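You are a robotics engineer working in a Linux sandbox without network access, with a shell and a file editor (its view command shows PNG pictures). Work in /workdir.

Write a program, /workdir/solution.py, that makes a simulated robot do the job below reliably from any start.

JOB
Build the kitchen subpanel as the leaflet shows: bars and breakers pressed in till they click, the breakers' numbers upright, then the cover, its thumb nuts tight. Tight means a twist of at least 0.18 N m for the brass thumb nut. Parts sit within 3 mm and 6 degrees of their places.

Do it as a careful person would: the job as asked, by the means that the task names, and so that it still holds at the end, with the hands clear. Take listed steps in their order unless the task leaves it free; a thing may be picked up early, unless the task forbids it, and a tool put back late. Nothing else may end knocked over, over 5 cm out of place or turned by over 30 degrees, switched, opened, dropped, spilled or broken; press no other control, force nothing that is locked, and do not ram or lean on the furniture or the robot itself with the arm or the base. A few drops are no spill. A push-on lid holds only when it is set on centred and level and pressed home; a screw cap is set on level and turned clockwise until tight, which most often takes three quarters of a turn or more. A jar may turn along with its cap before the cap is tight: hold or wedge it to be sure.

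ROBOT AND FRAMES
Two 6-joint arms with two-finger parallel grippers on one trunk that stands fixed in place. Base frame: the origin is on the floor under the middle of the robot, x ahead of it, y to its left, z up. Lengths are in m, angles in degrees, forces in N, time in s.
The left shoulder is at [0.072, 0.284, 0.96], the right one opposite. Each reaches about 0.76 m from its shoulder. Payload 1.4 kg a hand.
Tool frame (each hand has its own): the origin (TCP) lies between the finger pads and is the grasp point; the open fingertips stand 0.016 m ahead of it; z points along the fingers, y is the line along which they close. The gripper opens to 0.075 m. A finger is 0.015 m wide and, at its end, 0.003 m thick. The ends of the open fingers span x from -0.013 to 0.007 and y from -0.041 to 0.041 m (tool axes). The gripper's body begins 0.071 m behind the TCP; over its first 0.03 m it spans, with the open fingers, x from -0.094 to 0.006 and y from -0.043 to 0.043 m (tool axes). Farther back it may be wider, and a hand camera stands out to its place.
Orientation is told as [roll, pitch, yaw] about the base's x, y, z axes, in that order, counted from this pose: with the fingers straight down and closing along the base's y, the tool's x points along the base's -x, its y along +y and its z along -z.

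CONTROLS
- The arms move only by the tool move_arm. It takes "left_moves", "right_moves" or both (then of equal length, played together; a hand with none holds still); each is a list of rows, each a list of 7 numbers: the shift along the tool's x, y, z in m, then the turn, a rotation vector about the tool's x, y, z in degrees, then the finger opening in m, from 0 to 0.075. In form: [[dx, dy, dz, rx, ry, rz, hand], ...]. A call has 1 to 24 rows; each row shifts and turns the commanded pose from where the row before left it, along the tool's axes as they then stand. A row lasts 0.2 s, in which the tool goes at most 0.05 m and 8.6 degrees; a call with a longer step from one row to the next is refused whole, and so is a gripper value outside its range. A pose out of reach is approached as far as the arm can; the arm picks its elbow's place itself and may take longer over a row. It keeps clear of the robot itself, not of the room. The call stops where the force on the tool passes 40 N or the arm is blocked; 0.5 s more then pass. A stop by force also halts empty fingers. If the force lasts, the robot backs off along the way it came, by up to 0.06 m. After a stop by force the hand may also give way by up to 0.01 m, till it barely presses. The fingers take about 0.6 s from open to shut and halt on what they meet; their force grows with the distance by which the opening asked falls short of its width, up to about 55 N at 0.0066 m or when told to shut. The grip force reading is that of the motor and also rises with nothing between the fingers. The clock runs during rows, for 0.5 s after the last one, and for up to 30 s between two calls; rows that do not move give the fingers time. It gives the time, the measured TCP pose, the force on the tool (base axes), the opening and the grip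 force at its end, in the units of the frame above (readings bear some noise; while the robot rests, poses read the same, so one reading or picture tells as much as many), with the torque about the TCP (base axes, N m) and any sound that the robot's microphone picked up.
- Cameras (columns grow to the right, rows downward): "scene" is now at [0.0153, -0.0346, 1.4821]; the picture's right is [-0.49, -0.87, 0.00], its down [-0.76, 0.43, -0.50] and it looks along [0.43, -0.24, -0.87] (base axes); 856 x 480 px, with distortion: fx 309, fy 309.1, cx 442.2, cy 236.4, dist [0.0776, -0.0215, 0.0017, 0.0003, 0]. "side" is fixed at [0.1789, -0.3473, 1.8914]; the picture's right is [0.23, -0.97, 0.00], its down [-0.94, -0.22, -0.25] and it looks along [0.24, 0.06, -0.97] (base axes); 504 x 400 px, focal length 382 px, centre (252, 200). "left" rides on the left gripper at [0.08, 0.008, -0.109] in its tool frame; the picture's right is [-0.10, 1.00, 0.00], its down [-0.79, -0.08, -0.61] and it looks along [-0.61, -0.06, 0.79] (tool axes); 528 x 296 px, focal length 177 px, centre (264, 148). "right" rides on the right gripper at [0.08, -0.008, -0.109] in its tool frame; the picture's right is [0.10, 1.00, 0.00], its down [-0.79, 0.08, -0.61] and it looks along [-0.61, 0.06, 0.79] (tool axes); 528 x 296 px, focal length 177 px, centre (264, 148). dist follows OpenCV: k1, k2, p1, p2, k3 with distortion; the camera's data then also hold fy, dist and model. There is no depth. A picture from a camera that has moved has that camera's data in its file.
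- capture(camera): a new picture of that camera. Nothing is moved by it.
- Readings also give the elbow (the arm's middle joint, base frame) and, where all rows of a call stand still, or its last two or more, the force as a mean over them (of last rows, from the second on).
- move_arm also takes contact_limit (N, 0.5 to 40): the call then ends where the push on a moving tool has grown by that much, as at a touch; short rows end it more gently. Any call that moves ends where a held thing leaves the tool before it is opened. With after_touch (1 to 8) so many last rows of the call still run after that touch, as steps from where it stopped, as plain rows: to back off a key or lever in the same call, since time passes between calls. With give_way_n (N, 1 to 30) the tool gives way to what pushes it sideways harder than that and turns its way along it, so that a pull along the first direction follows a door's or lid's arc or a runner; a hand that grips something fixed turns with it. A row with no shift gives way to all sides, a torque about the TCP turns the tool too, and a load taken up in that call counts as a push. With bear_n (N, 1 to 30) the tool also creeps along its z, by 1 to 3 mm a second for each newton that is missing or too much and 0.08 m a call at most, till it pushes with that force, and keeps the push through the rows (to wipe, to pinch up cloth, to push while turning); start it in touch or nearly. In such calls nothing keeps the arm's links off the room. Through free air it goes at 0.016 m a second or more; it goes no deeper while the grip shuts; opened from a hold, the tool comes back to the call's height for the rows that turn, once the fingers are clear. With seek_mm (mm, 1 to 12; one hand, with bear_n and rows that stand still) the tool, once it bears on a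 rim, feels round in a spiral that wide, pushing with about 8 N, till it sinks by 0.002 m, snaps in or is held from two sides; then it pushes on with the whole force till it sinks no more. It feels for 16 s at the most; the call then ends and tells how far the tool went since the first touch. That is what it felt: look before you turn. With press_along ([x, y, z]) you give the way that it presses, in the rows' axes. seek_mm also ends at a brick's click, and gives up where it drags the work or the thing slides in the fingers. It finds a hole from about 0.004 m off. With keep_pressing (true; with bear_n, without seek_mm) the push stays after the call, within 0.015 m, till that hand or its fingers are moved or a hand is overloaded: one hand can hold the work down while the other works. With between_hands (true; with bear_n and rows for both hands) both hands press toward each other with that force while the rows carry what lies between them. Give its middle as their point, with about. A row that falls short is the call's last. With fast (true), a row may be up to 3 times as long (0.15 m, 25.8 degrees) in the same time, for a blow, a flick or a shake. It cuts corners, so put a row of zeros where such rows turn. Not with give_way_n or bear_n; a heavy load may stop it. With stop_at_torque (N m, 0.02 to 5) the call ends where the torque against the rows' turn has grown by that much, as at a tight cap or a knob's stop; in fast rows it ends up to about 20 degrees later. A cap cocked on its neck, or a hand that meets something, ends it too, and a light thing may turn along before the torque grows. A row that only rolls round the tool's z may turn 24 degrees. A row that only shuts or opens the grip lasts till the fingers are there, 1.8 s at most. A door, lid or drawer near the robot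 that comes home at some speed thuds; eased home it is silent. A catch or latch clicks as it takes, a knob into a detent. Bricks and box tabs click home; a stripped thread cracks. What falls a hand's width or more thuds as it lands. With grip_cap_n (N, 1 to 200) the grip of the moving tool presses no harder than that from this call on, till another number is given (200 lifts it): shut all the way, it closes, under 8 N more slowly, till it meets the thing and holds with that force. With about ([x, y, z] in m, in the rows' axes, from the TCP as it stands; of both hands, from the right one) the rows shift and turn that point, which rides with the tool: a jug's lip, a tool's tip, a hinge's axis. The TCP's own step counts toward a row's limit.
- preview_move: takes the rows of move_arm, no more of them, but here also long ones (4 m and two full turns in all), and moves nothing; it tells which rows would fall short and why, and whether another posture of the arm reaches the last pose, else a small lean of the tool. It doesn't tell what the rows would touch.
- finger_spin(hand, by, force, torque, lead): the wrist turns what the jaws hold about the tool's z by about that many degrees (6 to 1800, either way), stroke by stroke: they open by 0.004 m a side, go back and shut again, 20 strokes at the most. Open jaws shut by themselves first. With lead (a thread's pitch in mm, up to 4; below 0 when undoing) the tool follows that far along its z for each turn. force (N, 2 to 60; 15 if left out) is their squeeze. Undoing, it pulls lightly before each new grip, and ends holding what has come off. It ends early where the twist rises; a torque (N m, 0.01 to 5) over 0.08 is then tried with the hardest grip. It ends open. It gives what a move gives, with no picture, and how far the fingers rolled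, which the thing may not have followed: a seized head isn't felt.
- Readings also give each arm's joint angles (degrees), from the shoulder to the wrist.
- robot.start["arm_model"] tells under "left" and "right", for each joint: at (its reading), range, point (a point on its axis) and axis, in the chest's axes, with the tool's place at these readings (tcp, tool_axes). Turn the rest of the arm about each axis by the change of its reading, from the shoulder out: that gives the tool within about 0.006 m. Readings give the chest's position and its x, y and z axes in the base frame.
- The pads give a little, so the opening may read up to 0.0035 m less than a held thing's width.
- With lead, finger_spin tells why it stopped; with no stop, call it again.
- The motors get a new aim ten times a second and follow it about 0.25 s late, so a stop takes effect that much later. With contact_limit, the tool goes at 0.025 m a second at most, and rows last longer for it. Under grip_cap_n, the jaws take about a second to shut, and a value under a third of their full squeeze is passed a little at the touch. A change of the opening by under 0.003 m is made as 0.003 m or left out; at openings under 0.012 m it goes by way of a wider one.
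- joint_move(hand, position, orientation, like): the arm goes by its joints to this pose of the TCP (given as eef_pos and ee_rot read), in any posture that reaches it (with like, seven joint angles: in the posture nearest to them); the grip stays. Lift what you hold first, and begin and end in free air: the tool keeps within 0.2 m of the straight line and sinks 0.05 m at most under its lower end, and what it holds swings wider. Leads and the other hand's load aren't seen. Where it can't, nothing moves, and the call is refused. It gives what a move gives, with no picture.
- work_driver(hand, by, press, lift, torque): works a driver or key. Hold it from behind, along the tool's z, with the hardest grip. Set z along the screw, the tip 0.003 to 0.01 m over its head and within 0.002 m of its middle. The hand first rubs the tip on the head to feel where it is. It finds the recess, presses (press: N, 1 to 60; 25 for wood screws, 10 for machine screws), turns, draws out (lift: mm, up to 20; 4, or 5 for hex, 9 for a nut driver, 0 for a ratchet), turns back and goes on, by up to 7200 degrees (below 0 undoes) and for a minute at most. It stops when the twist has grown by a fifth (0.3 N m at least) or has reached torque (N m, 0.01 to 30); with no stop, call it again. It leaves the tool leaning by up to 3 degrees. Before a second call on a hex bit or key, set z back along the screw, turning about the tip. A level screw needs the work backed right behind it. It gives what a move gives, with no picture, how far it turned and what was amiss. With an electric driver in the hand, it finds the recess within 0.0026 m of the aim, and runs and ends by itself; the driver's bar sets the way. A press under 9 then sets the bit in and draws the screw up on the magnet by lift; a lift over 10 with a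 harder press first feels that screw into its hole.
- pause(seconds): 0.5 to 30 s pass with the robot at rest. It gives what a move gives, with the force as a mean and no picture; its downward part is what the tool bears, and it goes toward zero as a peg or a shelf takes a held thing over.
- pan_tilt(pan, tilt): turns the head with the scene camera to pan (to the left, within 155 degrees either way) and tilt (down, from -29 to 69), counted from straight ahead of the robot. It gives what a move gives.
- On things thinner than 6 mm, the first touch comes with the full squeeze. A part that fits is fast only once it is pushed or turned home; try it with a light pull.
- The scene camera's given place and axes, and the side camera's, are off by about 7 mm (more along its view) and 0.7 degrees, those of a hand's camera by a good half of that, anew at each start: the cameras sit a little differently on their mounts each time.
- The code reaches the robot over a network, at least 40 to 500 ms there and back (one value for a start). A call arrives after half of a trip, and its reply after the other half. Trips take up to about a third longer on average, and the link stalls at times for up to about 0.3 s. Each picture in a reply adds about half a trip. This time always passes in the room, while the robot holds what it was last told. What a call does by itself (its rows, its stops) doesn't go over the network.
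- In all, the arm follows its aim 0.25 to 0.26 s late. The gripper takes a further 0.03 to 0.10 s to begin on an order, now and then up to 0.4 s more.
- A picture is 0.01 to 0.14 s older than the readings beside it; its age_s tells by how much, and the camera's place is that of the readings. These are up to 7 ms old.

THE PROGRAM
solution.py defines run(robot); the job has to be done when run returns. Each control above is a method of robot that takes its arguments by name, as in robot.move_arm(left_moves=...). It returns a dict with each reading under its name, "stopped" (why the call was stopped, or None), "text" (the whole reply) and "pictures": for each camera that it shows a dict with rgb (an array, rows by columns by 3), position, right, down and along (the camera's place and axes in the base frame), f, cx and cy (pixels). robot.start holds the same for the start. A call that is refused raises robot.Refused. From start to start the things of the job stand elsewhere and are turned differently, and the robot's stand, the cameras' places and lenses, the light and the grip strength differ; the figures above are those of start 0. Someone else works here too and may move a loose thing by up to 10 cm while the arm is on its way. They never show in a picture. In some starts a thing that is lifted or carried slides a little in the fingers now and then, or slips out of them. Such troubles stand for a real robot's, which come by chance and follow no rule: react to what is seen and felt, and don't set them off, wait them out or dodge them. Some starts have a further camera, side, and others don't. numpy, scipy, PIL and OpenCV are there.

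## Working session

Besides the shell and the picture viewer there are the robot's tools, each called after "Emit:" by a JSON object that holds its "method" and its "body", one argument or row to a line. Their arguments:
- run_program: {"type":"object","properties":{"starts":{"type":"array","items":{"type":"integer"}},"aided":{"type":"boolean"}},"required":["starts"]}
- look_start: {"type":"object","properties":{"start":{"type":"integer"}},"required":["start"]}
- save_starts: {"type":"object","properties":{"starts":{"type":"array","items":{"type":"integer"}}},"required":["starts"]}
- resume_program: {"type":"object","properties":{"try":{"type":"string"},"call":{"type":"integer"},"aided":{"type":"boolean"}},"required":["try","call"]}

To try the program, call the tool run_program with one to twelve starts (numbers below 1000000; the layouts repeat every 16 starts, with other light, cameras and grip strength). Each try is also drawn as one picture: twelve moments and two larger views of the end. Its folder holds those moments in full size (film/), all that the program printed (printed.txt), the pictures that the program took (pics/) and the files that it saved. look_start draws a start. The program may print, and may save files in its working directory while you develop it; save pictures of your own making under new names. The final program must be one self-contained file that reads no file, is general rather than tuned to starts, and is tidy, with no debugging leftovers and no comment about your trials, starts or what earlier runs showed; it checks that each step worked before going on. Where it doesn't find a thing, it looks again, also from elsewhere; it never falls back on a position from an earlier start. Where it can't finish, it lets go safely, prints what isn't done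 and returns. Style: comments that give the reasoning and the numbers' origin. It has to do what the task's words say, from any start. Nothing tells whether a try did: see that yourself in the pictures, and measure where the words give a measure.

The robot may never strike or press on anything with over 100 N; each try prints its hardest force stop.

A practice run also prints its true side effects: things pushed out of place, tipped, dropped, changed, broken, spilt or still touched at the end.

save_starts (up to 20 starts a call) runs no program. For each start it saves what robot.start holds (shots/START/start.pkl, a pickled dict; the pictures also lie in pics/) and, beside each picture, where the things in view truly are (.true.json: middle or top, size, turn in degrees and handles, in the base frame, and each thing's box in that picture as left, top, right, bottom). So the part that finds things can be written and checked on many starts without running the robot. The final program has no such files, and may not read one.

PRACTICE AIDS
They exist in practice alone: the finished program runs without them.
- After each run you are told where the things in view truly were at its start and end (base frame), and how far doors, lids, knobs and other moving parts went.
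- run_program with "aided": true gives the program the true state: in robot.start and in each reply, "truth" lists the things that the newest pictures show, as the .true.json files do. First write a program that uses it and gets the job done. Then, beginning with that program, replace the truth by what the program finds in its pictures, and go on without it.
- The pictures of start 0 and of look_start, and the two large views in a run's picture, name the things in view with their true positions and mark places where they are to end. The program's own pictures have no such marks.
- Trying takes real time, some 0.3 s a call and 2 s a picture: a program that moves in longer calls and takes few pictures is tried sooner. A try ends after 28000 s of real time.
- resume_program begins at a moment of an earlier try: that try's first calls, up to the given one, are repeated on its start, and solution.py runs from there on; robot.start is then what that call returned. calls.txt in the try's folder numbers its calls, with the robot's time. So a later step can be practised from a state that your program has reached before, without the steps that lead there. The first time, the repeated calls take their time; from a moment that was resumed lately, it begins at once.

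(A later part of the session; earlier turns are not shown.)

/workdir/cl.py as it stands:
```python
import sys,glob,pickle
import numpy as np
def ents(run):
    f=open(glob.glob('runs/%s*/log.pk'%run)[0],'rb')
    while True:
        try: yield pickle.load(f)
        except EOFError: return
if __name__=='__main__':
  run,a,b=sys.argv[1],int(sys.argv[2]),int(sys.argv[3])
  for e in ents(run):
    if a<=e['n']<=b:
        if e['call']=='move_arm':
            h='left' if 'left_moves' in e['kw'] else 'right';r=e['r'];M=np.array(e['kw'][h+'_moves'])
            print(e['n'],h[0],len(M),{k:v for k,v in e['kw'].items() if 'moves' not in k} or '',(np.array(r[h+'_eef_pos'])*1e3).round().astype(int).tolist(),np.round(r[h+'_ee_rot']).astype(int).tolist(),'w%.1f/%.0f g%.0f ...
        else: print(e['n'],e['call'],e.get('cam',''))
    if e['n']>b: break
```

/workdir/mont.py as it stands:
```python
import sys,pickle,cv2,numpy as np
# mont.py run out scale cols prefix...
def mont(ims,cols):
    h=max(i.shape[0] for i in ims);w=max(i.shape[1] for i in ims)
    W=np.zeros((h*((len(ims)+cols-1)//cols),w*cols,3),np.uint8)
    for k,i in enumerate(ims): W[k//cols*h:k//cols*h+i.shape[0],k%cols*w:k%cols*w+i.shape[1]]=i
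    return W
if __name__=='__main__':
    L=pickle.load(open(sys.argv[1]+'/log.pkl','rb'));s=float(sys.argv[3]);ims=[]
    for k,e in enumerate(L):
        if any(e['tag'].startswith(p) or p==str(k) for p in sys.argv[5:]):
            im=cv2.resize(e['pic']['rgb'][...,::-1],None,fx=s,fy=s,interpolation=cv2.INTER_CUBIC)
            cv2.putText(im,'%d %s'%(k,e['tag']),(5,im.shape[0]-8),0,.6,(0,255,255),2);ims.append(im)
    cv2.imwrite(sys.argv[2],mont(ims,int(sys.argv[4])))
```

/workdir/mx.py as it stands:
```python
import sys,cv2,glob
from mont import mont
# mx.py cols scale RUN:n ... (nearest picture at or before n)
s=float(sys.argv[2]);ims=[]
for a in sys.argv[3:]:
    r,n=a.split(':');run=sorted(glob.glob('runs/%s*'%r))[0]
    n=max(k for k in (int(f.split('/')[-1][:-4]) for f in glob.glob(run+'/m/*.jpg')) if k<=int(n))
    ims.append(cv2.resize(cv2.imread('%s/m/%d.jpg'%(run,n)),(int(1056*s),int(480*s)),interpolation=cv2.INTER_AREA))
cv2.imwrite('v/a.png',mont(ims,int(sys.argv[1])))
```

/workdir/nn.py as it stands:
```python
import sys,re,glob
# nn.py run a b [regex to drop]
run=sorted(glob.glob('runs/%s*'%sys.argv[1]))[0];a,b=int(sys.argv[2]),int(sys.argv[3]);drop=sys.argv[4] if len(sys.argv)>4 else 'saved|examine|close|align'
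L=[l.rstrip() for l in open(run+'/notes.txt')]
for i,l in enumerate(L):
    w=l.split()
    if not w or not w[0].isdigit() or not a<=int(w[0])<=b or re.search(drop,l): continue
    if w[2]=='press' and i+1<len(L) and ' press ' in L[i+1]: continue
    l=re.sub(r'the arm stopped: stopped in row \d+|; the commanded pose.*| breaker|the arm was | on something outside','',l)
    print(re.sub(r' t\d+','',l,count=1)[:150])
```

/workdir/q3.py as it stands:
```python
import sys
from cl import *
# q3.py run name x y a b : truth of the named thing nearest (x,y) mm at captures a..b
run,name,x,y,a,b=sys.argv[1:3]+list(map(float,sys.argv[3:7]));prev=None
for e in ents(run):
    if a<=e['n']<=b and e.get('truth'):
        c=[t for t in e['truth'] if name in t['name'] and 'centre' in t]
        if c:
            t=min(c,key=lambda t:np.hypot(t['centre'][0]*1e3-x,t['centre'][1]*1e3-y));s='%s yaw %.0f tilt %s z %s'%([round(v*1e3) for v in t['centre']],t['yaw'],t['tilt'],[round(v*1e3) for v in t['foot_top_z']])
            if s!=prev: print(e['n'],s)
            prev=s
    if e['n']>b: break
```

```bash
cd /workdir; grep -E " (press|seated) " runs/041_start42/notes.txt | awk '$1>=900 && $1<=1084' | cut -c1-130; python cl.py 041_start42 903 913| cut -c1-110;  python cl.py 041_start42 1072 1084| cut -c1-110; grep -E " (press|seated) " runs/041_start39/notes.txt | awk '$1>=1190 && $1<=1228' | cut -c1-130; cat tpress.py | head -40
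```

```text
903 t1857 seated [0.7 1.5 0.7 0.9 -0.5 -0.6] [1.12 1.01] [0.78 0.69] True right lean 28 T[-0.4 -0.8 0.8]
908 t1869 press 8.4 [-0.16 -0.04 -1.00] [7.2 0.7] [8 12 9 6 8] None 
910 t1876 press 13.9 [-0.16 -0.04 -1.00] [7.0 1.2] [14 20 15 10 13] None 
911 t1880 press 18.6 [-0.16 -0.04 -1.00] [11.1 3.4] [19 27 20 14 17] stopped in row 14 (right hand): the arm was blocked (hand on 
912 t1884 press 18.6 [-0.16 -0.04 -1.00] [15.5 3.6] [19 27 20 14 17] stopped in row 16 (right hand): the arm was blocked (hand on 
917 t1889 seated [1.0 1.5 0.6 1.0 -0.6 -0.9] [1.09 0.99] [0.74 0.66] True right lean 30 T[-0.6 -0.8 0.9]
926 t1906 press 7.9 [-0.15 -0.05 -1.00] [6.1 0.3] [8 12 9 6 7] None 
928 t1914 press 13.2 [-0.15 -0.05 -1.00] [5.7 0.2] [13 20 14 10 12] None 
929 t1917 press 17.7 [-0.15 -0.05 -1.00] [9.9 2.9] [18 27 19 13 16] stopped in row 13 (right hand): the arm was blocked (hand on s
930 t1921 press 17.7 [-0.15 -0.05 -1.00] [12.9 4.0] [18 27 19 13 16] stopped in row 16 (right hand): the arm was blocked (hand on 
935 t1926 seated [1.1 1.0 0.7 0.9 -0.6 0.5] [1.12 1.00] [0.81 0.72] True right lean 28 T[-0.7 -1.3 0.8]
941 t1940 press 8.0 [-0.18 -0.05 -1.00] [6.6 0.5] [8 12 9 6 7] None 
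943 t1947 press 13.3 [-0.18 -0.05 -1.00] [7.4 1.2] [13 20 14 10 12] None 
944 t1951 press 17.8 [-0.18 -0.05 -1.00] [12.5 3.1] [18 27 19 13 16] stopped in row 13 (right hand): the arm was blocked (hand on 
945 t1955 press 17.8 [-0.18 -0.05 -1.00] [17.0 4.2] [18 27 19 13 16] stopped in row 17 (right hand): the arm was blocked (hand on 
1072 t2170 seated [1.0 1.6 0.5 1.1 -0.6 -0.3] [1.11 1.02] [0.78 0.70] True right lean 30 T[-0.7 -0.8 1.0]
1080 t2186 press 7.2 [-0.18 -0.07 -1.00] [7.4 2.4] [7 10 8 6 7] None 
1082 t2193 press 12.0 [-0.18 -0.07 -1.00] [5.7 1.8] [12 17 13 9 11] None snap
903 capture right
904 r 2  [558, -15, 827] [-2, -27, 26] w11.7/12 g0 F [2, 1, 0]  
905 r 3  [558, -16, 822] [-2, -27, 26] w11.7/12 g0 F [-1, -1, 1]  
906 r 2  [558, -16, 822] [-2, -27, 26] w12.0/12 g0 F [-6, -3, 0]  
907 r 5  [558, -16, 821] [-2, -27, 27] w12.0/12 g0 F [-2, -1, 6]  
908 r 18  [559, -15, 820] [-2, -27, 27] w11.7/12 g0 F [-3, -1, 4]  
909 r 24  [557, -15, 819] [-2, -26, 26] w11.7/12 g0 F [1, 1, 10]  
910 r 5  [559, -15, 820] [-2, -26, 26] w11.7/12 g0 F [-4, -2, 5]  
911 r 24  [562, -12, 821] [-2, -28, 26] w12.0/12 g0 F [7, 3, 3]  row 14 (right hand): the arm was blocked (han
912 r 24  [567, -13, 820] [-2, -29, 26] w12.0/12 g0 F [0, 0, 3]  row 16 (right hand): the arm was blocked (han
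913 r 1  [566, -12, 821] [-2, -30, 26] w12.0/12 g0 F [0, 0, 2]  
1072 capture right
1073 r 2  [565, -11, 840] [-2, -31, 33] w11.7/12 g0 F [-8, -4, 0]  
1074 r 2  [558, -15, 828] [-2, -29, 33] w11.7/12 g0 F [-2, -1, 1]  
1075 r 2  [554, -17, 823] [-2, -29, 33] w11.7/12 g0 F [-3, -1, 1]  
1076 r 2  [557, -15, 826] [-2, -29, 33] w11.7/12 g0 F [-3, -2, 1]  
1077 r 3  [556, -16, 821] [-2, -29, 32] w11.7/12 g0 F [-3, -2, 1]  
1078 r 2  [557, -15, 820] [-2, -29, 32] w11.7/12 g0 F [-5, -2, 1]  
1079 r 5  [558, -15, 819] [-2, -29, 32] w11.5/12 g0 F [-5, -3, 7]  
1080 r 18  [558, -15, 820] [-1, -29, 32] w11.5/12 g0 F [-1, 0, 6]  
1081 r 24  [556, -15, 819] [-1, -29, 32] w11.5/12 g0 F [-2, -1, 6] snap 
1082 r 1  [556, -15, 819] [-1, -29, 32] w11.5/12 g0 F [-4, 0, 5]  
1083 r 1  [557, -15, 819] [-1, -29, 32] w11.5/12 g0 F [-7, -4, 2]  
1084 r 2  [556, -16, 839] [-1, -29, 32] w11.7/12 g0 F [0, 1, -2]  
1194 t1935 seated [1.1 -0.2 0.9 0.2 -0.5 -0.1] [0.86 0.67] [0.79 0.73] True left lean 30 T[-0.8 0.2 0.6]
1201 t1947 press 8.0 [-0.16 0.03 -1.00] [4.5 0.4] [8 12 7 6 9] None 
1203 t1954 press 13.3 [-0.16 0.03 -1.00] [5.3 -0.2] [13 20 12 10 14] None 
1204 t1958 press 17.8 [-0.16 0.03 -1.00] [8.5 -1.6] [18 27 17 13 19] stopped in row 14 (left hand): the arm was blocked (hand on s
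1205 t1961 press 17.8 [-0.16 0.03 -1.00] [11.6 -1.8] [18 27 17 13 19] stopped in row 16 (left hand): the arm was blocked (hand on 
1210 t1965 seated [1.0 0.0 0.9 0.3 -0.5 1.0] [0.84 0.65] [0.76 0.68] True left lean 30 T[-0.7 0.1 0.6]
1219 t1979 press 6.8 [-0.19 0.08 -1.00] [7.9 -2.8] [7 10 6 5 7] None 
1220 t1984 press 11.4 [-0.19 0.08 -1.00] [8.4 -3.3] [11 16 11 9 12] None 
1221 t1990 press 15.1 [-0.19 0.08 -1.00] [10.4 -4.3] [15 21 14 12 16] stopped in row 24 (left hand): the arm was blocked (hand on 
1222 t1996 press 15.1 [-0.19 0.08 -1.00] [17.6 -7.2] [15 21 14 12 16] stopped in row 24 (left hand): the arm was blocked (hand on 
1227 t1999 seated [0.6 0.0 0.9 0.2 -0.6 1.1] [0.84 0.65] [0.78 0.73] True left lean 30 T[-0.3 -0.0 0.6]
import sys;sys.path[:0]=['/workdir/src','/workdir']
from work import *
import pickle
C=pickle.load(open('runs/023_start12/c/401.cell','rb'))
def postures(arm,point):
    rng=np.random.default_rng(0);n=6000;away=np.arctan2(*(point-BASE[arm.hand])[1::-1])
    R=rot(2,away+rng.uniform(-.5,.5,n)+np.pi*rng.integers(2,size=n))@rot(1,rng.uniform(-1,1,n))@DOWN
    low=((R@FINGERS[:,:3].T)[:,2]-FINGERS[:,3]).argmin(1)
    tip=FINGERS[low,:3]*(1,0,1)
    tools=pose(point-(R@tip[...,None])[...,0]+FINGERS[low,3:4]*(0,0,1),R)
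    q,spare=arm.solve(tools)
    F=chain(arm.hand,q);lev=np.stack([np.cross(F[k][:,:3,a],point-arm.bias[6:]-F[k][:,:3,3])[:,2] for k,a in enumerate((2,1,1,1,0,2))],1)
    ok=np.isfinite(strain(q,spare))
    return tools,q,spare,lev,ok
for name,p in(('green',(0,25.4,74)),('end',(0,114,74)),('ground',(68,0,47))):
  for arm in C.arms:
    tools,q,spare,lev,ok=postures(arm,apply(C.box,np.array(p)/1e3))
    bend=np.degrees(np.abs(lev)/STIFFNESS)*30
    c=np.where(ok,(bend[:,3:]**2).sum(1),np.inf)
    for k in np.argsort(c)[:1]: print(name,arm.hand,'lean %.0f'%np.degrees(np.arccos(-tools[k,2,2])),fmt(np.degrees(q[k]),0),'%.3f'%spare[k],fmt(bend[k]))
```

```bash
cd /workdir; cat > nuts.py <<'E'
import sys,glob,re
for run in sorted(glob.glob('runs/%s*'%sys.argv[1])):
    L=[l.rstrip() for l in open(run+'/notes.txt')];o=[];on=False
    for i,l in enumerate(L):
        w=l.split()
        if len(w)<3 or not w[0].isdigit(): continue
        if w[2]=='saved' and w[3]=='thumb': on=True
        if not on: continue
        if w[2]=='plan': o.append('\n   %s %s'%(w[0],re.sub(r'U\[.*\]','',' '.join(w[5:])).replace('-U','').replace('y','')))
        if w[2]=='watch': o.append('s' if 'slid' in l else 'w')
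        if w[2]=='aligned': o.append('A')
        if w[2]=='down': o.append('d')
        if w[2]=='spiral': o.append('@')
        if w[2]=='nut': o.append(' %s:H%s '%(w[0],re.findall(r'\[(.*?)\]',l)[0].split()[2]))
        if w[2]=='stroke': o.append('T' if w[4]=='True' else '.')
        if w[2]=='turned': o.append(w[3])
        if w[2]=='SETBACK': o.append('!'+w[6][:4])
    print(run[-2:],re.sub(r'\.{4,}',lambda m:'.x%d'%len(m[0]),re.sub(r'w{3,}',lambda m:'w%d'%len(m[0]),''.join(o)))[:900])
E
python nuts.py 041
```

```text
32 
   1023 -r40/40w6Adw 1071:H5.8 .x36TT2180 1227:H-0.9 
   1227 -r30/30w4Adw 1264:H5.1 .x18
33 
   1176 -l35/35w6Adw 1227:H5.7 .x20TT2180 1319:H0.1 
   1319 -r30/30w4Adw@w 1360:H5.3 .x19TT2175 1448:H0.4 
   1448 -l0/0w5Adw 1497:H7.8 .x9TT2190 1563:H2.6 
   1563 -r30/30wwAdw 1594:H4.0 ..
34 
   937 -l30/30w3Ad@@w6Adw 1002:H5.7 .x19TT2185 1090:H0.9 
   1090 -r35/35w4Adw 1129:H5.7 .x18TT2190 1213:H-0.2 
   1213 -l0/0swsswsAdw@w 1260:H6.2 .x9TT2185 1326:H-0.0 
   1326 -r0/0w6Adw 1373:H5.4 .x9TT2190 1439:H-0.8 
36 
   1409 -l35/35w6Adw@w@w6Adw@w@w5Adw@w@w6sAd@w 1559:H-0.3 !nut!in!in!in!in!in!in!in!in!in!in!in!in!in!in!in!in!in!in!in!in!in!in!in!in!in!in!in!in
   1631 -l40/40-r35/35!in
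   1635 -l40/40-r35/35
   1639 -r35/35ww
37 
   1031 -l35/35ssswssAdw 1081:H5.4 ..!hand 1094:H7.6 .x17TT1965 1174:H-0.6 
   1174 -r35/35wwAdw 1203:H6.0 .x18TT2180 1287:H0.0 
   1287 -l0/0wwAdw 1312:H-1.6 !nut 1319:H0.4 !nut 1326:H-1.0 !nut 1333:H2.3 !nut 1340:H2.1 !nut 1347:H0.0 !nut 1354:H-0.7 !nut 1361:H1.6 !nut!in 1370:H-0.8 !nut 1377:H1.2 !nut 1384:H-1.6 !nut 1391:H0.6 !nut 1398:H-1.4 !nut 1405:H0.5 !nut 1412:H-1.0 !nut 1419:H1.6 !nut 1426:H0.8 !nut 1433:H-1.3 !nut 1440:H2.0 !in 1447:H-0.4 !nut 1454:H0.7 !nut 1461:H-0.9 !nut 1468:H1.4 !nut 1475:H1.5 !nut 1482:H1.1 !nut 1489:H0.6 !nut 1496:H0.9 !nut 1503:H1.1 !nut
   1505 -l0/0-r0/0
   1508 -r5/5ssssssAdw@w 1560:H4.9 .x9TT2185 1626:H-0.5 
38 
39 
42 
   1568 -l40/40w6Adw 1617:H5.5 .
43 
44 
   1086 -l35/35ssssssAd@@s 1139:H6.0 .x18TT2180 1223:H0.1 
   1223 -r35/35w3Adw 1256:H6.1 .x20TT2180 1348:H-0.8 
   1348 -l0/0wwAdw 1377:H6.6 .x9TT2175 1443:H0.8 
   1443 -r0/0w6Adw 1491:H4.9 .x9TT2175 1557:H0.2 
45 
   1299 -l25/25wwAdw 1323:H5.4 .x17TT2185 1403:H0.2 
   1403 -r40/40w6Adw 1455:H5.1 .x27TT2190 1575:H-0.8 
   1575 -l0/0w6Ad@@w4Adw 1647:H3.7 .x8
47 
   1107 -l30/30w4Adw 1144:H5.6 .x19TT2175 1232:H-0.3 
   1232 -r35/35w3Ad@@w7Ad@w@w 1307:H5.5 .x20TT2180 1399:H0.8 
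   1399 -l0/0w5Ad@@w6Ad@@w6Ad@@w4Ad@@w!doeswd
   1537 -lnan/0wwAdw@w@w3Adw@w@w6Adw@w@w7Adw@w 1657:H5.9 .x7
```

```bash
cd /workdir; python nn.py 041_start36 1409 1570 'saved|examine|close|next|fingertip' | cut -c1-135; python q3.py 041_start36 nut 632 82 1409 1570 | cut -c1-60 | tr '\n' ';'
```

```text
1409 cover [0.9 1.0 0.7 -0.1 0.2 -0.1] [0.66 0.83] [np.float64(0.0018066603835971034), np.float64(0.0015921301548827765)] T[0.0 -0.0 -0
1409 plan thumb nut U[352 37]-ly35/35-U
1417 gripped [-1.3 1.1 1.6 -0.4 0.0 0.3] w 24.8 of 26.0, open 46 [0 0 20]
1418 carry to 11 5.2
1420 watch [7.3 1.5 28.4 -0.7 -2.7 0.2] held 0.87 [-0.4 0.0 0.0 0.0 0.7 0.0]  872 0.66 T[-6.0 2.4 2.5]
1425 watch [-0.9 0.2 -4.5 -1.1 -0.5 -0.9] held 0.86 [-0.3 -0.0 -0.0 -0.0 0.7 0.0]  1081 0.66 T[-5.3 2.5 3.0]
1430 watch [-1.0 0.0 -1.9 -1.0 -0.2 -0.8] held 0.85 [-0.4 0.0 -0.0 0.0 0.7 -0.0]  1080 0.66 T[-5.3 2.7 3.4]
1435 watch [-1.1 -0.0 -2.0 -1.0 -0.1 -1.0] held 0.88 [-0.4 0.0 -0.0 0.0 0.6 -0.0]  1092 0.67 T[-5.2 2.8 2.5]
1440 watch [0.4 -0.2 -1.5 -1.2 -0.3 -0.5] held 0.86 [-0.4 0.0 -0.0 -0.0 0.7 0.0]  1031 0.67 T[-5.7 1.9 3.0]
1445 watch [-1.6 0.3 -5.7 -1.0 0.0 -0.7] held 0.89 [-0.3 0.0 -0.0 0.0 0.7 -0.0]  1087 0.66 T[-5.7 2.4 3.2]
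1445 aligned [0.9 -0.6 4.3 -1.4 -0.8 -0.7]
1449 down [-1.1 0.2 0.6 -1.1 0.0 -0.6] [-1.3 0.3 0.5 -1.0 0.3 -0.6] [-1.8 0.2 1.4 -1.0 0.4 -0.7]
1451 watch [2.6 -0.7 5.3 -0.4 -0.7 0.2] held 0.82 [-0.4 0.0 -0.0 -0.0 0.9 0.0]  1000 0.66 T[-5.5 2.6 3.6]
1452 spiral 0.002 [0.7 0.8 -3.0 0.2 0.4 0.3]
1454 watch [2.9 -0.4 5.4 0.0 -0.4 0.1] held 0.86 [-0.4 0.1 0.0 0.0 0.9 -0.0]  1000 0.66 T[-5.9 2.4 3.5]
1455 spiral 0.004 [2.4 -0.4 -3.1 0.3 0.4 0.2]
1457 watch [2.5 -1.5 5.3 -0.2 -0.6 -0.1] held 0.86 [-0.5 0.1 0.0 0.0 1.1 -0.0]  1017 0.67 T[-5.4 2.5 3.6]
1459 watch [2.9 -1.5 9.6 -0.5 -1.4 -0.2] held 0.89 [-0.5 -0.0 -0.0 -0.0 1.3 0.0]  1017 0.65 T[-5.7 2.5 2.9]
1464 watch [1.0 0.3 2.9 -0.2 -0.5 -0.1] held 0.88 [-0.4 0.0 0.0 -0.0 1.2 0.0]  997 0.67 T[-5.2 2.5 3.6]
1469 watch [1.0 -0.4 3.9 -0.2 -0.7 -1.0] held 0.89 [-0.4 0.0 0.0 0.0 1.1 -0.0]  1039 0.67 T[-5.2 2.2 2.6]
1474 watch [-1.0 0.2 1.2 -0.8 -0.1 0.5] held 0.90 [-0.4 0.0 0.0 0.0 1.0 -0.0]  1025 0.66 T[-5.3 2.6 3.3]
1477 watch [0.5 0.2 1.2 -0.9 -0.6 0.7] held 0.89 [-0.4 0.0 0.0 -0.0 1.3 0.0]  983 0.65 T[-5.8 2.6 3.3]
1477 aligned [3.0 -0.8 11.2 -1.3 -1.5 0.7]
1482 down [0.4 0.2 1.0 -0.8 -0.6 0.6] [0.1 0.3 -0.2 -0.8 -0.4 0.6] [0.6 0.3 0.4 -0.9 -0.6 0.6]
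1484 watch [2.9 0.2 5.2 -0.1 -0.3 0.1] held 0.83 [-0.4 0.1 0.0 0.0 1.1 -0.0]  998 0.67 T[-5.9 2.8 3.7]
1485 spiral 0.002 [1.5 0.5 -3.8 -0.1 -0.2 -0.1]
1487 watch [4.0 -0.1 5.3 -0.2 -0.8 0.0] held 0.87 [-0.4 0.1 0.0 0.0 1.1 -0.0]  983 0.67 T[-5.9 2.1 2.6]
1488 spiral 0.004 [2.4 -0.5 -3.0 -0.1 0.2 -0.3]
1490 watch [3.4 -0.8 5.3 -0.4 -0.9 -0.3] held 0.82 [-0.4 0.0 0.0 0.0 1.3 -0.0]  1009 0.67 T[-5.3 2.7 2.6]
1492 watch [2.5 -0.2 10.1 -0.4 -0.6 -0.2] held 0.87 [-0.4 0.0 -0.0 0.0 1.4 -0.0]  1035 0.67 T[-5.4 2.2 3.4]
1497 watch [0.8 -0.4 5.9 -0.7 -0.5 0.3] held 0.90 [-0.4 0.1 0.0 0.0 1.4 -0.0]  986 0.67 T[-6.1 2.2 3.6]
1502 watch [1.2 0.1 6.4 -0.5 -0.6 0.4] held 0.93 [-0.4 0.1 0.0 0.0 1.4 -0.0]  965 0.68 T[-5.4 2.7 3.1]
1505 watch [-0.0 0.0 0.9 -0.4 0.0 0.1] held 0.87 [-0.4 -0.0 -0.0 -0.0 1.4 0.0]  1019 0.66 T[-5.3 1.8 3.6]
1505 aligned [2.4 -0.9 10.9 -0.7 -0.9 0.1]
1509 down [-0.7 0.1 -0.1 -0.2 0.4 -0.0] [-0.1 0.2 -0.2 -0.1 0.3 0.0] [0.3 -0.0 0.3 -0.2 0.1 0.0]
1511 watch [2.5 -0.8 5.3 -0.1 -0.6 -0.2] held 0.86 [-0.5 0.1 0.0 0.0 1.4 -0.0]  1015 0.66 T[-5.5 1.8 3.6]
1512 spiral 0.002 [1.3 -0.5 -3.1 0.1 -0.1 -0.2]
1514 watch [1.5 -0.2 5.3 -0.1 -0.3 -0.2] held 0.87 [-0.4 0.1 0.0 0.0 1.4 -0.0]  1034 0.66 T[-5.4 2.2 3.6]
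1515 spiral 0.004 [2.2 0.7 -4.4 0.4 0.2 -0.1]
1517 watch [1.8 -1.4 5.2 -0.2 -0.8 -0.2] held 0.88 [-0.5 0.1 0.1 0.0 1.9 -0.0]  1026 0.67 T[-5.7 2.4 2.8]
1519 watch [4.0 -2.2 16.6 -0.6 -1.4 -0.3] held 0.89 [-0.5 0.0 0.0 -0.0 2.0 0.0]  1006 0.69 T[-5.8 2.1 2.9]
1524 watch [-0.1 0.7 -3.7 -0.1 -0.6 -0.5] held 0.84 [-0.5 0.0 -0.0 -0.0 1.8 0.0]  1030 0.67 T[-5.8 2.2 3.3]
1529 watch [0.9 -0.4 0.8 -0.9 -1.0 0.1] held 0.86 [-0.7 0.1 -0.1 0.0 1.9 0.0]  970 0.67 T[-5.9 2.2 2.8]
1534 watch [0.9 0.1 4.6 -0.5 -2.0 -0.9] held 0.83 [-1.1 0.1 -0.2 0.0 1.8 0.0]  920 0.66 T[-5.5 2.0 2.2]
1540 watch [-1.5 2.2 -13.3 -0.8 2.4 -0.7] held 0.83 [-2.0 0.1 -1.0 0.0 1.0 0.0]  756 0.63 T[-5.5 1.4 0.1]
1546 watch [-0.5 2.1 3.3 1.0 3.0 -0.4] held 0.71 [-5.0 0.5 -1.9 -0.1 -2.5 0.0] slid 498 0.67 T[-7.2 0.1 -2.9]
1546 aligned [27.3 8.0 7.8 -0.2 1.6 0.8]
1549 down [24.0 9.3 -6.8 0.3 2.4 1.0] [27.7 8.3 -7.2 0.1 1.9 1.0] [41.4 4.5 4.4 -0.8 -1.2 1.1]
1551 spiral 0.002 [48.6 27.7 -42.5 -1.5 0.0 3.6]
1553 watch [42.3 36.1 -42.0 0.2 1.1 4.3] held 0.31 [2.0 -0.2 0.6 0.1 -1.3 -0.0]  154 0.31 T[4.4 -5.0 8.5]
1559 nut height [-0.0 0.0 -0.3] 0.26 326 0.85 T[37.0 33.0 -63.5]
1561 SETBACK thumb nut no nut between the fingers
1565 SETBACK thumb nut stopped in row 3 (right hand): the force on the tool passed its limit at 40 N (the readings are from after the s
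1569 SETBACK thumb nut stopped in row 3 (right hand): the force on the tool passed its limit at 40 N (the readings are from after the s
1409 [349, 47, 738] yaw -164 tilt 0 z [730, 745];1420 [633, 86, 838] yaw 140 tilt 2 z [830, 847];1425 [628, 84, 824] yaw 139 tilt 2 z [816, 832];1430 [628, 84, 827] yaw 139 tilt 2 z [818, 835];1435 [628, 84, 826] yaw 139 tilt 2 z [818, 835];1440 [629, 83, 827] yaw 140 tilt 2 z [819, 835];1445 [627, 84, 823] yaw 139 tilt 2 z [815, 831];1451 [629, 84, 816] yaw 140 tilt 1 z [808, 823];1454 [629, 84, 816] yaw 140 tilt 0 z [808, 823];1457 [629, 83, 816] yaw 140 tilt 0 z [808, 823];1459 [629, 83, 828] yaw 140 tilt 1 z [821, 836];1464 [630, 84, 832] yaw 140 tilt 1 z [824, 839];1469 [630, 83, 832] yaw 139 tilt 1 z [825, 840];1474 [628, 84, 830] yaw 141 tilt 1 z [822, 838];1477 [629, 84, 830] yaw 141 tilt 1 z [822, 838];1484 [629, 85, 816] yaw 140 tilt 0 z [808, 823];1487 [630, 84, 815] yaw 140 tilt 0 z [808, 823];1492 [629, 84, 829] yaw 140 tilt 0 z [821, 836];1497 [629, 83, 835] yaw 141 tilt 1 z [827, 842];1502 [630, 84, 835] yaw 141 tilt 1 z [827, 843];1505 [629, 83, 830] yaw 141 tilt 0 z [822, 837];1511 [629, 83, 816] yaw 140 tilt 0 z [808, 823];1514 [628, 84, 816] yaw 140 tilt 0 z [808, 823];1517 [628, 83, 815] yaw 140 tilt 0 z [808, 823];1519 [630, 82, 835] yaw 140 tilt 1 z [828, 843];1524 [629, 84, 825] yaw 140 tilt 1 z [817, 833];1529 [631, 83, 829] yaw 141 tilt 2 z [821, 837];1534 [635, 83, 832] yaw 140 tilt 2 z [824, 840];1540 [642, 85, 811] yaw 140 tilt 2 z [803, 819];1546 [653, 90, 820] yaw 141 tilt 1 z [812, 828];1553 [680, 113, 773] yaw 145 tilt 2 z [765, 781];1559 [669, 115, 738] yaw 157 tilt 0 z [730, 745];
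```

```bash
cd /workdir; python mx.py 1 1.0 041_start36:1430 041_start47:1430; python nn.py 041_start47 1399 1660 'saved|examine|close|next|fingertip' | cut -c1-125 | awk 'NR<26'; python q3.py 041_start47 nut 468 132 1399 1660 | cut -c1-40 | tr '\n' ';' | cut -c1-900
```

```text
1399 nut height [0.2 -0.0 0.8] 0.82 1378 0.76 T[-0.0 -0.0 -0.5]
1399 plan thumb nut U[347 74]-ly0/0-U
1409 gripped [-0.2 -0.9 1.0 0.3 -0.2 -0.1] w 24.8 of 26.0, open 46 [0 0 20]
1410 carry to 3 0.0
1412 watch [11.8 -0.0 34.6 -2.2 -2.0 -0.2] held 0.76 [1.5 0.0 0.7 0.0 -1.9 0.0]  1324 0.80 T[152.4 -0.3 -40.7]
1417 watch [-0.5 -0.4 -3.2 0.9 1.1 -0.2] held 0.77 [1.6 -0.0 0.7 -0.0 -1.9 -0.0]  1230 0.77 T[161.1 1.6 -21.3]
1422 watch [-2.7 0.3 -1.9 1.6 1.1 -0.6] held 0.79 [1.5 0.0 0.7 0.0 -1.7 0.0]  1177 0.76 T[163.2 1.0 -22.7]
1427 watch [-1.5 -0.7 -0.1 2.0 0.5 -0.7] held 0.74 [1.5 0.0 0.7 0.0 -1.6 0.0]  1193 0.76 T[162.1 2.1 -24.4]
1430 watch [0.0 -0.1 -0.0 0.6 0.8 -0.2] held 0.70 [1.4 -0.0 0.7 0.0 -1.7 -0.0]  1226 0.78 T[160.5 1.3 -24.5]
1430 aligned [3.6 -1.3 10.0 0.2 -0.5 -0.2]
1434 down [1.7 -0.7 8.3 0.1 0.6 -0.6] [1.7 -0.7 8.4 0.0 0.6 -0.6] [1.9 -0.6 9.1 0.1 0.7 -0.5]
1435 spiral 0.002 [2.4 0.2 4.6 -0.1 -0.3 -0.1]
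1436 spiral 0.004 [2.6 0.7 4.6 0.2 0.0 -0.2]
1438 watch [4.1 -1.3 14.5 -0.8 -1.4 -0.1] held 0.73 [1.6 -0.0 0.7 -0.0 -2.0 -0.0]  1267 0.77 T[160.0 1.2 -29.0]
1443 watch [0.2 -1.7 4.5 -0.3 -0.3 0.2] held 0.72 [1.6 -0.1 0.7 -0.0 -1.8 -0.0]  1328 0.78 T[160.4 2.9 -29.0]
1448 watch [0.7 -0.5 4.7 0.2 -0.5 0.5] held 0.73 [1.6 -0.0 0.7 -0.0 -1.9 -0.0]  1334 0.77 T[160.0 1.7 -29.2]
1453 watch [1.8 -0.9 4.8 -0.0 -0.8 -0.5] held 0.79 [1.6 -0.0 0.7 -0.0 -1.9 -0.0]  1270 0.77 T[158.9 2.1 -29.3]
1458 watch [1.7 -0.7 5.1 -0.0 -0.8 -1.0] held 0.79 [1.6 -0.0 0.7 -0.0 -1.9 -0.0]  1276 0.77 T[159.0 1.9 -29.5]
1463 watch [2.3 -1.1 5.2 -0.2 -0.9 -0.8] held 0.80 [1.6 -0.1 0.7 -0.0 -1.9 -0.0]  1276 0.77 T[158.4 2.3 -29.7]
1463 aligned [5.9 -2.4 15.2 -0.6 -2.2 -0.8]
1467 down [3.4 -1.7 8.2 -0.1 -0.9 -0.4] [3.3 -1.7 8.0 -0.1 -0.8 -0.4] [3.6 -1.9 8.8 -0.1 -1.0 -0.3]
1468 spiral 0.002 [3.3 -1.6 4.3 -0.6 -0.5 -0.2]
1469 spiral 0.004 [4.1 0.5 4.3 0.2 -0.3 0.1]
1471 watch [3.8 -2.2 13.4 -0.5 -1.9 -0.3] held 0.76 [1.6 -0.1 0.7 -0.0 -1.9 -0.0]  1266 0.76 T[160.4 2.2 -27.9]
1476 watch [1.0 0.0 4.0 0.2 -0.8 0.3] held 0.72 [1.6 -0.0 0.7 0.0 -1.9 -0.0]  1273 0.76 T[159.7 1.2 -28.5]
1399 [339, 186, 738] yaw -59 tilt 0 z [7;1547 [477, 124, 834] yaw -100 tilt 5 z [;1550 [472, 133, 828] yaw -100 tilt 3 z [;1556 [468, 136, 816] yaw -100 tilt 1 z [;1559 [469, 136, 816] yaw -100 tilt 1 z [;1562 [471, 136, 816] yaw -100 tilt 1 z [;1564 [472, 133, 830] yaw -100 tilt 3 z [;1569 [473, 133, 831] yaw -101 tilt 3 z [;1575 [472, 133, 816] yaw -100 tilt 2 z [;1578 [473, 133, 816] yaw -101 tilt 2 z [;1581 [474, 135, 816] yaw -100 tilt 2 z [;1583 [475, 130, 834] yaw -101 tilt 4 z [;1588 [474, 132, 835] yaw -101 tilt 3 z [;1593 [474, 132, 836] yaw -101 tilt 3 z [;1598 [473, 132, 835] yaw -101 tilt 3 z [;1603 [472, 133, 828]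 yaw -101 tilt 3 z [;1609 [470, 134, 816] yaw -101 tilt 1 z [;1612 [471, 134, 816] yaw -101 tilt 1 z [;1617 [473, 131, 833] yaw -101 tilt 3 z [;1622 [473, 132, 834] yaw -101 tilt 3 z [;1627 [474, 131, 834] yaw -101 tilt 4 z [;1632 [473, 132, 835] yaw -102 tilt 3 z 
```

View /workdir/v/a.png

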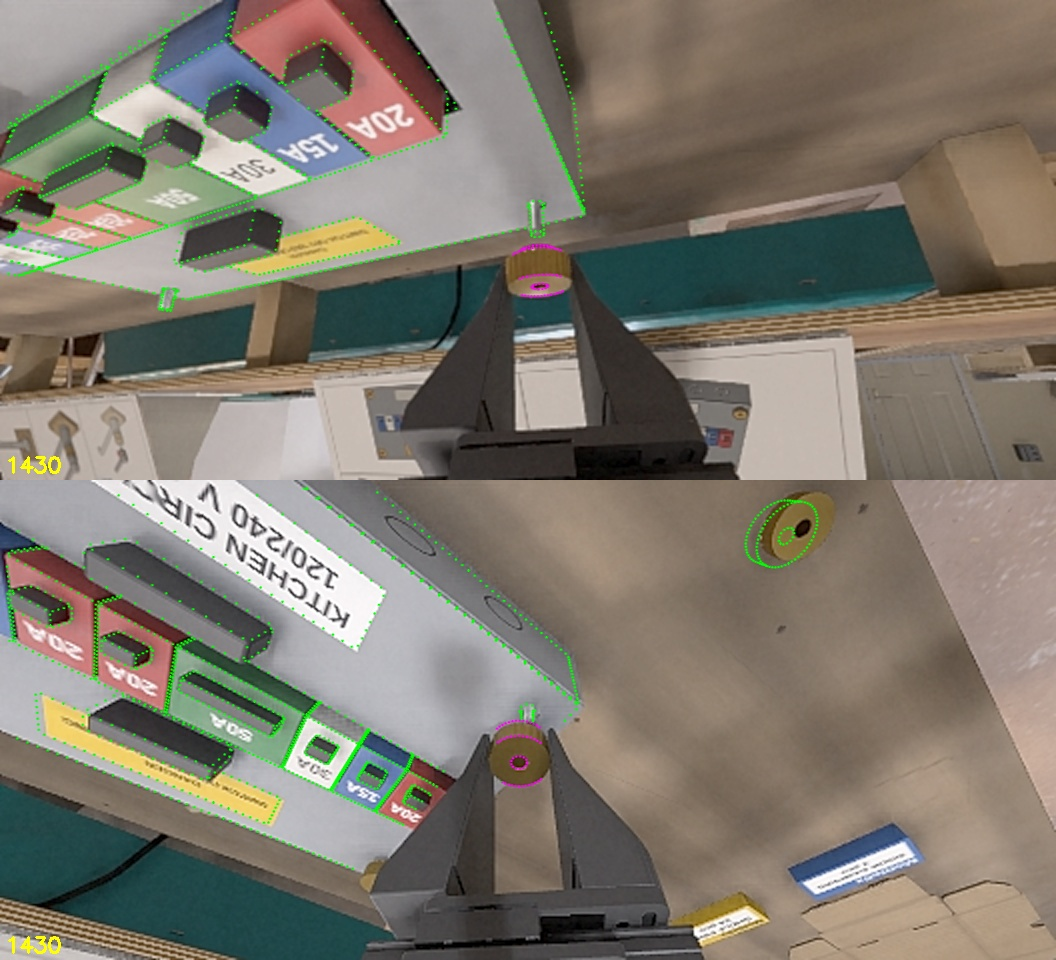

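```bash
cd /workdir; cat heldset.py; cat src/edges.py; cat theld4.py | head -40
```

```text
import sys,os,pickle,glob
os.environ['OPENBLAS_NUM_THREADS']='1'
sys.path[:0]=['/workdir/src','/workdir']
from work import *
import dev
cv2.setNumThreads(1)
def load(blob,e):
    C=pickle.loads(blob);[t.__dict__.setdefault('lead',0.) for t in C.things];arm=C.arms[e['cam']=='right'];arm.robot=dev.Replay(e);return C,arm,arm.picture()
def truth_in_tool(C,arm,cam,e):
    """true centre in the tool frame, whether the box was located"""
    ok=C.locate(arm,cam) is not None;t=C.held;tool=arm.tool();m=apply(tool@inv(C.anchor),t.kind.middle)
    c=[apply(C.box@inv(TRUEBOX(C)),x['centre']) for x in e['truth'] if t.name.split()[0] in x['name'] and 'centre' in x]
    return (apply(inv(tool),min(c,key=lambda c:np.linalg.norm(c-m))) if c else None),ok
if __name__=='__main__':
    out=[]
    for f in sorted(glob.glob('data/held_*.pk')):
        for pics in pickle.load(open(f,'rb')):
            G=None;cs=[]
            for blob,e in pics:
                C,arm,cam=load(blob,e);G=C.anchor if G is None else G;C.anchor=G
                c,ok=truth_in_tool(C,arm,cam,e)
                if c is not None: cs.append((e['n'],c-apply(inv(G),C.held.kind.middle),ok,-arm.tool()[2,:3]))
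            if cs:
                out.append((f[-5:-3],C.held.name,G,cs))
                good=[c for c in cs if c[2]] or cs;d=good[0][1]
                if np.hypot(d[0],d[2])>.0055: print(f[-5:-3],cs[0][0],C.held.name[:5],'xyz'[np.abs(G[:3,1]).argmax()],' '.join(fmt(c[1]*1e3,0)+'?'*(not c[2]) for c in cs[:3]),'g0',fmt(-(C.held.T@G)[2,[0,2]],1),'g',fmt(cs[0][3][[0,2]],1),'pad-mid',fmt((apply(inv(G),C.held.kind.middle)-PAD)[[0,2]]*1e3,0))
    pickle.dump(out,open('data/heldtruth.pk','wb'));print(len(out))
from shapes import *


def sample(image, uv):
    """Bilinear samples of an image at pixel positions."""
    flat = np.asarray(uv, np.float32).reshape(-1, 2)
    padded = np.zeros(((len(flat) // 1024 + 1) * 1024, 2), np.float32)
    padded[:len(flat)] = flat
    out = cv2.remap(image, padded.reshape(-1, 1024, 2), None, cv2.INTER_LINEAR, borderMode=cv2.BORDER_REPLICATE)
    return out.reshape(len(padded), -1)[:len(flat)].reshape(uv.shape[:-1] + image.shape[2:])


class Edges:
    """The visible edge points of some of the things in a picture, and how they move with the poses."""

    def __init__(self, cam, things, tracked, bench):
        eye, found = cam.T[:3, 3], []
        for k in tracked:
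            shape, T = things[k]
            P, D, owner = shape.edges(apply(inv(T), eye))
            found.append((P, apply(T, P), D @ T[:3, :3].T, np.full(len(P), k), owner))
        P, X, D, which, owner = (np.concatenate(v) for v in zip(*found))
        Q = apply(inv(cam.T), X)
        uv = cam.pixels(Q)
        t = cam.project(X + 0.001 * D) - uv
        length = np.linalg.norm(t, axis=1) + 1e-9
        ok = (Q[:, 2] > 0.03) & (uv > 3).all(1) & (uv < (cam.w - 4, cam.h - 4)).all(1)
        ok &= length > 0.3 * 0.001 * cam.f[0] / np.maximum(Q[:, 2], 0.03)
        ok[ok] = sample(cam.hidden, uv[ok]) == 0
        rays = X[ok] - eye
        reach = np.linalg.norm(rays, axis=1)
        ok[ok] = cast(eye, rays / reach[:, None], things, bench)[0] > reach - 0.0008
        self.cam, self.things = cam, things
        self.P, self.Q, self.uv, self.which, self.owner = P[ok], Q[ok], uv[ok], which[ok], owner[ok]
        self.tangent = t[ok] / length[ok, None]
        self.normal = self.tangent[:, ::-1] * (-1, 1)
        self.count = len(self.uv)
        if self.count:
            sides, paints = [], []
            for s in (-0.6, 0.6):
                _, paint, up, _ = cast(eye, cam.rays(self.uv + s * self.normal), things, bench)
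                sides.append(lit(paint, up)), paints.append(paint)
            self.paints, self.sides = np.array(paints).T, np.stack(sides, 1)
            # Light changes a face's brightness by a third or so, its hue hardly: trust the hue part of a contrast more.
            contrast = sides[1] - sides[0]
            grey = contrast.mean(1, keepdims=True)
            doubt = 0.3 * np.hypot(sides[0].mean(1), sides[1].mean(1))[:, None]
            trust = grey ** 2 / (grey ** 2 + doubt ** 2)
            expected = 2.5 * (contrast - grey) + grey * trust
            size = np.linalg.norm(expected, axis=1, keepdims=True) + 1e-6
            self.expected, self.sure = expected / size, (size ** 2 / (size ** 2 + 15 ** 2))[:, 0]
            self.sure[(self.paints == PAINTS.index("nut")).any(1)] = 0

    def slopes(self, moved):
        """Pixels across each edge per twist: six columns for the camera, then six for each moved thing."""
        g = np.stack([((self.cam.pixels(self.Q + 1e-5 * e) - self.uv) * self.normal).sum(1) / 1e-5 for e in np.eye(3)], 1)
        columns = [-g, -np.cross(self.Q, g)]
        for k in moved:
            h = g @ (self.cam.T[:3, :3].T @ self.things[k][1][:3, :3]) * (self.which == k)[:, None]
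            columns += [h, np.cross(self.P, h)]
        return np.concatenate(columns, 1)

    def responses(self, reach):
        """How much the picture looks like each edge at half-pixel steps across it."""
        s = np.arange(-2 * reach - 2, 2 * reach + 3) / 2
        at = self.uv[:, None] + s[:, None] * self.normal[:, None]
        lines = [sample(self.cam.image, at + k * self.tangent[:, None]) for k in (-1.2, 0, 1.2)]
        profile = sum(lines) / 3
        g = (profile[:, 3:-1] - profile[:, 1:-3]) * 0.6 + (profile[:, 4:] - profile[:, :-4]) * 0.2
        lengthwise = np.linalg.norm((lines[2] - lines[0])[:, 2:-2], axis=2) / 2.4
        g = 2 * g - g.mean(2, keepdims=True)
        size = np.linalg.norm(g, axis=2)
        signed = np.maximum((g * self.expected[:, None]).sum(2), 0)
        strength = self.sure[:, None] * signed + (1 - self.sure[:, None]) * 0.7 * size
        strength *= size ** 2 / (size ** 2 + 3 * lengthwise ** 2 + 1)
        outside = (at < 0).any(2) | (at > (self.cam.w - 1, self.cam.h - 1)).any(2) | (sample(self.cam.hidden, at) > 0)
        strength[outside[:, 2:-2]] = 0
        return strength

    def peaks(self, reach):
        """Per edge: the offset (pixels) of the best nearby response, and a weight from 0 to 1 for its clearness."""
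        r = self.responses(reach + 1)
        mid = r[:, 1:-1]
        s = (np.arange(mid.shape[1]) - (mid.shape[1] - 1) / 2) / 2
        score = np.where((mid >= r[:, :-2]) & (mid > r[:, 2:]), mid / (mid + 12) * np.exp(-0.5 * (s / (0.6 * reach)) ** 2), 0)
        k, rows = score.argmax(1), np.arange(self.count)
        a, b, c = r[rows, k], r[rows, k + 1], r[rows, k + 2]
        offset = s[k] + 0.25 * (a - c) / np.minimum(a - 2 * b + c, -1e-6)
        good = score[rows, k] > 0
        return np.where(good, offset, 0), good * b * b / (b * b + 8 ** 2)


def search(table, slopes, mean, root, rng):
    """The twist mean + root @ z, z standard normal, that puts the edges on the best responses."""
    table = table / (table + 10)
    peak = np.maximum(table - cv2.blur(table, (13, 1)), 0)
    gain = 1 / np.sqrt(len(table)) * 6
    A, b, rows = (2 * slopes @ root).T.astype(np.float32), 2 * slopes @ mean + (table.shape[1] - 1) / 2, np.arange(len(table))
    pixels = np.sqrt((A ** 2).mean(1)) / 2 + 1e-6
    # Directions that move the edges alike are mixed, so that the steps stay even in the picture.
    spread, axes = np.linalg.eigh(A @ A.T / 4 / len(table))
    z = np.r_[np.zeros((1, len(pixels))), rng.normal(size=(3000, len(pixels)))]
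    for blur in (3.0, 2.2, 1.6, 1.2, 0.8, 0.6, 0.4):
        smooth = np.pad(cv2.GaussianBlur(peak, (0, 1), blur * 1.5) * (1 + blur), ((0, 0), (1, 1)))
        cells = np.clip(z.astype(np.float32) @ A + (b + 1.5).astype(np.float32), 0, smooth.shape[1] - 1).astype(np.int32)
        score = gain * smooth.ravel()[cells + rows * smooth.shape[1]].sum(1) - 0.5 * (z * z).sum(1)
        best = z[np.argsort(-score)[:60]]
        steps = rng.normal(size=(1200, len(pixels))) * np.minimum(0.4 * blur / np.sqrt(np.abs(spread) + 1e-9), 0.3) @ axes.T
        z = np.r_[best, np.tile(best, (20, 1)) + steps]
    return mean + root @ best[0]


class Fit:
    """Moves the camera and the moved things (indices) till the tracked things' edges lie on the picture's.

    root: the prior's spread; the twists of camera and things are root @ z with z standard normal."""

    def __init__(self, cam, things, tracked, moved, root, bench, wide=True):
        rng = np.random.default_rng(0)
        start, self.things = (cam.T, list(things)), list(things)
        # The share of each thing's edges, and of them all, that the picture bears out.
        self.x, self.count, self.share, self.borne = np.zeros(len(root)), 0, np.zeros(len(things)), 0.0
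        self.spread = root @ root.T
        for stage, reach in enumerate(([None, None] if wide else [3]) + [2, 2, 1.5]):
            e = Edges(cam, self.things, tracked, bench)
            if e.count < 8:
                break
            J = e.slopes(moved)
            if reach is None:
                some = rng.permutation(e.count)[:500]
                width = int(np.clip(3 * np.percentile(np.linalg.norm(J @ root, axis=1), 80), 3, 30))
                if stage == 1 and np.abs(J @ self.x).max() < 4:
                    continue
                self.x = self.x + search(e.responses(width)[some].astype(np.float32), J[some], -self.x, root, rng)
            else:
                offset, clear = e.peaks(reach)
                A, b, x = J @ root, offset + J @ self.x, self.x
                for scale in (0.5 * reach, 0.35 * reach, 0.3 * reach):
                    miss = b - J @ x
                    w = clear / (1 + (miss / scale) ** 2) ** 2
                    # Neighbouring points share their errors: count each as good to one pixel only.
                    H = A.T @ (A * w[:, None]) + np.eye(A.shape[1])
                    x = root @ np.linalg.solve(H, A.T @ (w * b))
                self.x, self.spread, self.count, self.edges = x, root @ np.linalg.solve(H, root.T), e.count, e
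                self.miss, self.weight = b - J @ x, w
                hit = clear * (np.abs(self.miss) < 1)
                self.borne = hit.mean()
                self.share = np.bincount(e.which, hit, len(things)) / np.maximum(np.bincount(e.which, minlength=len(things)), 1)
            cam.T = start[0] @ twist(self.x[:6])
            for n, k in enumerate(moved):
                self.things[k] = (things[k][0], things[k][1] @ twist(self.x[6 * n + 6:6 * n + 12]))
from heldset import *
import time
rows=[];t0=time.time()
for s in (sys.argv[1:] or '17 18 20 23 28 29 30 31'.split()):
  for pics in pickle.load(open('data/h40_%s.pk'%s,'rb')):
    st=None
    for blob,e in pics:
        C,arm,cam=load(blob,e)
        A0=C.anchor if st is None else A0
        if st: C.grasp,C.slid,C.anchor=st
        sh=refit_held(C,arm,cam);st=C.grasp,C.slid,C.anchor;m=C.held.kind.middle
        c,ok=truth_in_tool(C,arm,cam,e)
        if c is None: continue
        tr=c-apply(inv(A0),m);err=apply(inv(C.grasp),m)-c
        el=np.degrees(np.arcsin((arm.tool()[2,:3]@(EYE-PAD))/np.linalg.norm(EYE-PAD)))
        if ok: rows.append((C.held.name,err,tr))
        if ok and el>28 and (np.linalg.norm(err)>.005 or C.last_held[4]):
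            g,sx,dd,P,b=C.last_held
            print(s,e['n'],C.held.name[:5],'el%.0f'%el,'true',fmt(tr*1e3,0),'err',fmt(err*1e3,0),b,fmt(g,2),fmt(sx,2),fmt(dd,2),''.join(fmt((apply(T,m)-apply(inv(A0),m))[[0,2]]*1e3,0) for T in P))
for n in ('bar','breaker'):
    E=np.array([r[1] for r in rows if n in r[0]])*1e3
    if len(E): print(n,len(E),fmt(np.median(E,0)),fmt(np.percentile(np.abs(E),90,0)))
print(time.time()-t0)
```

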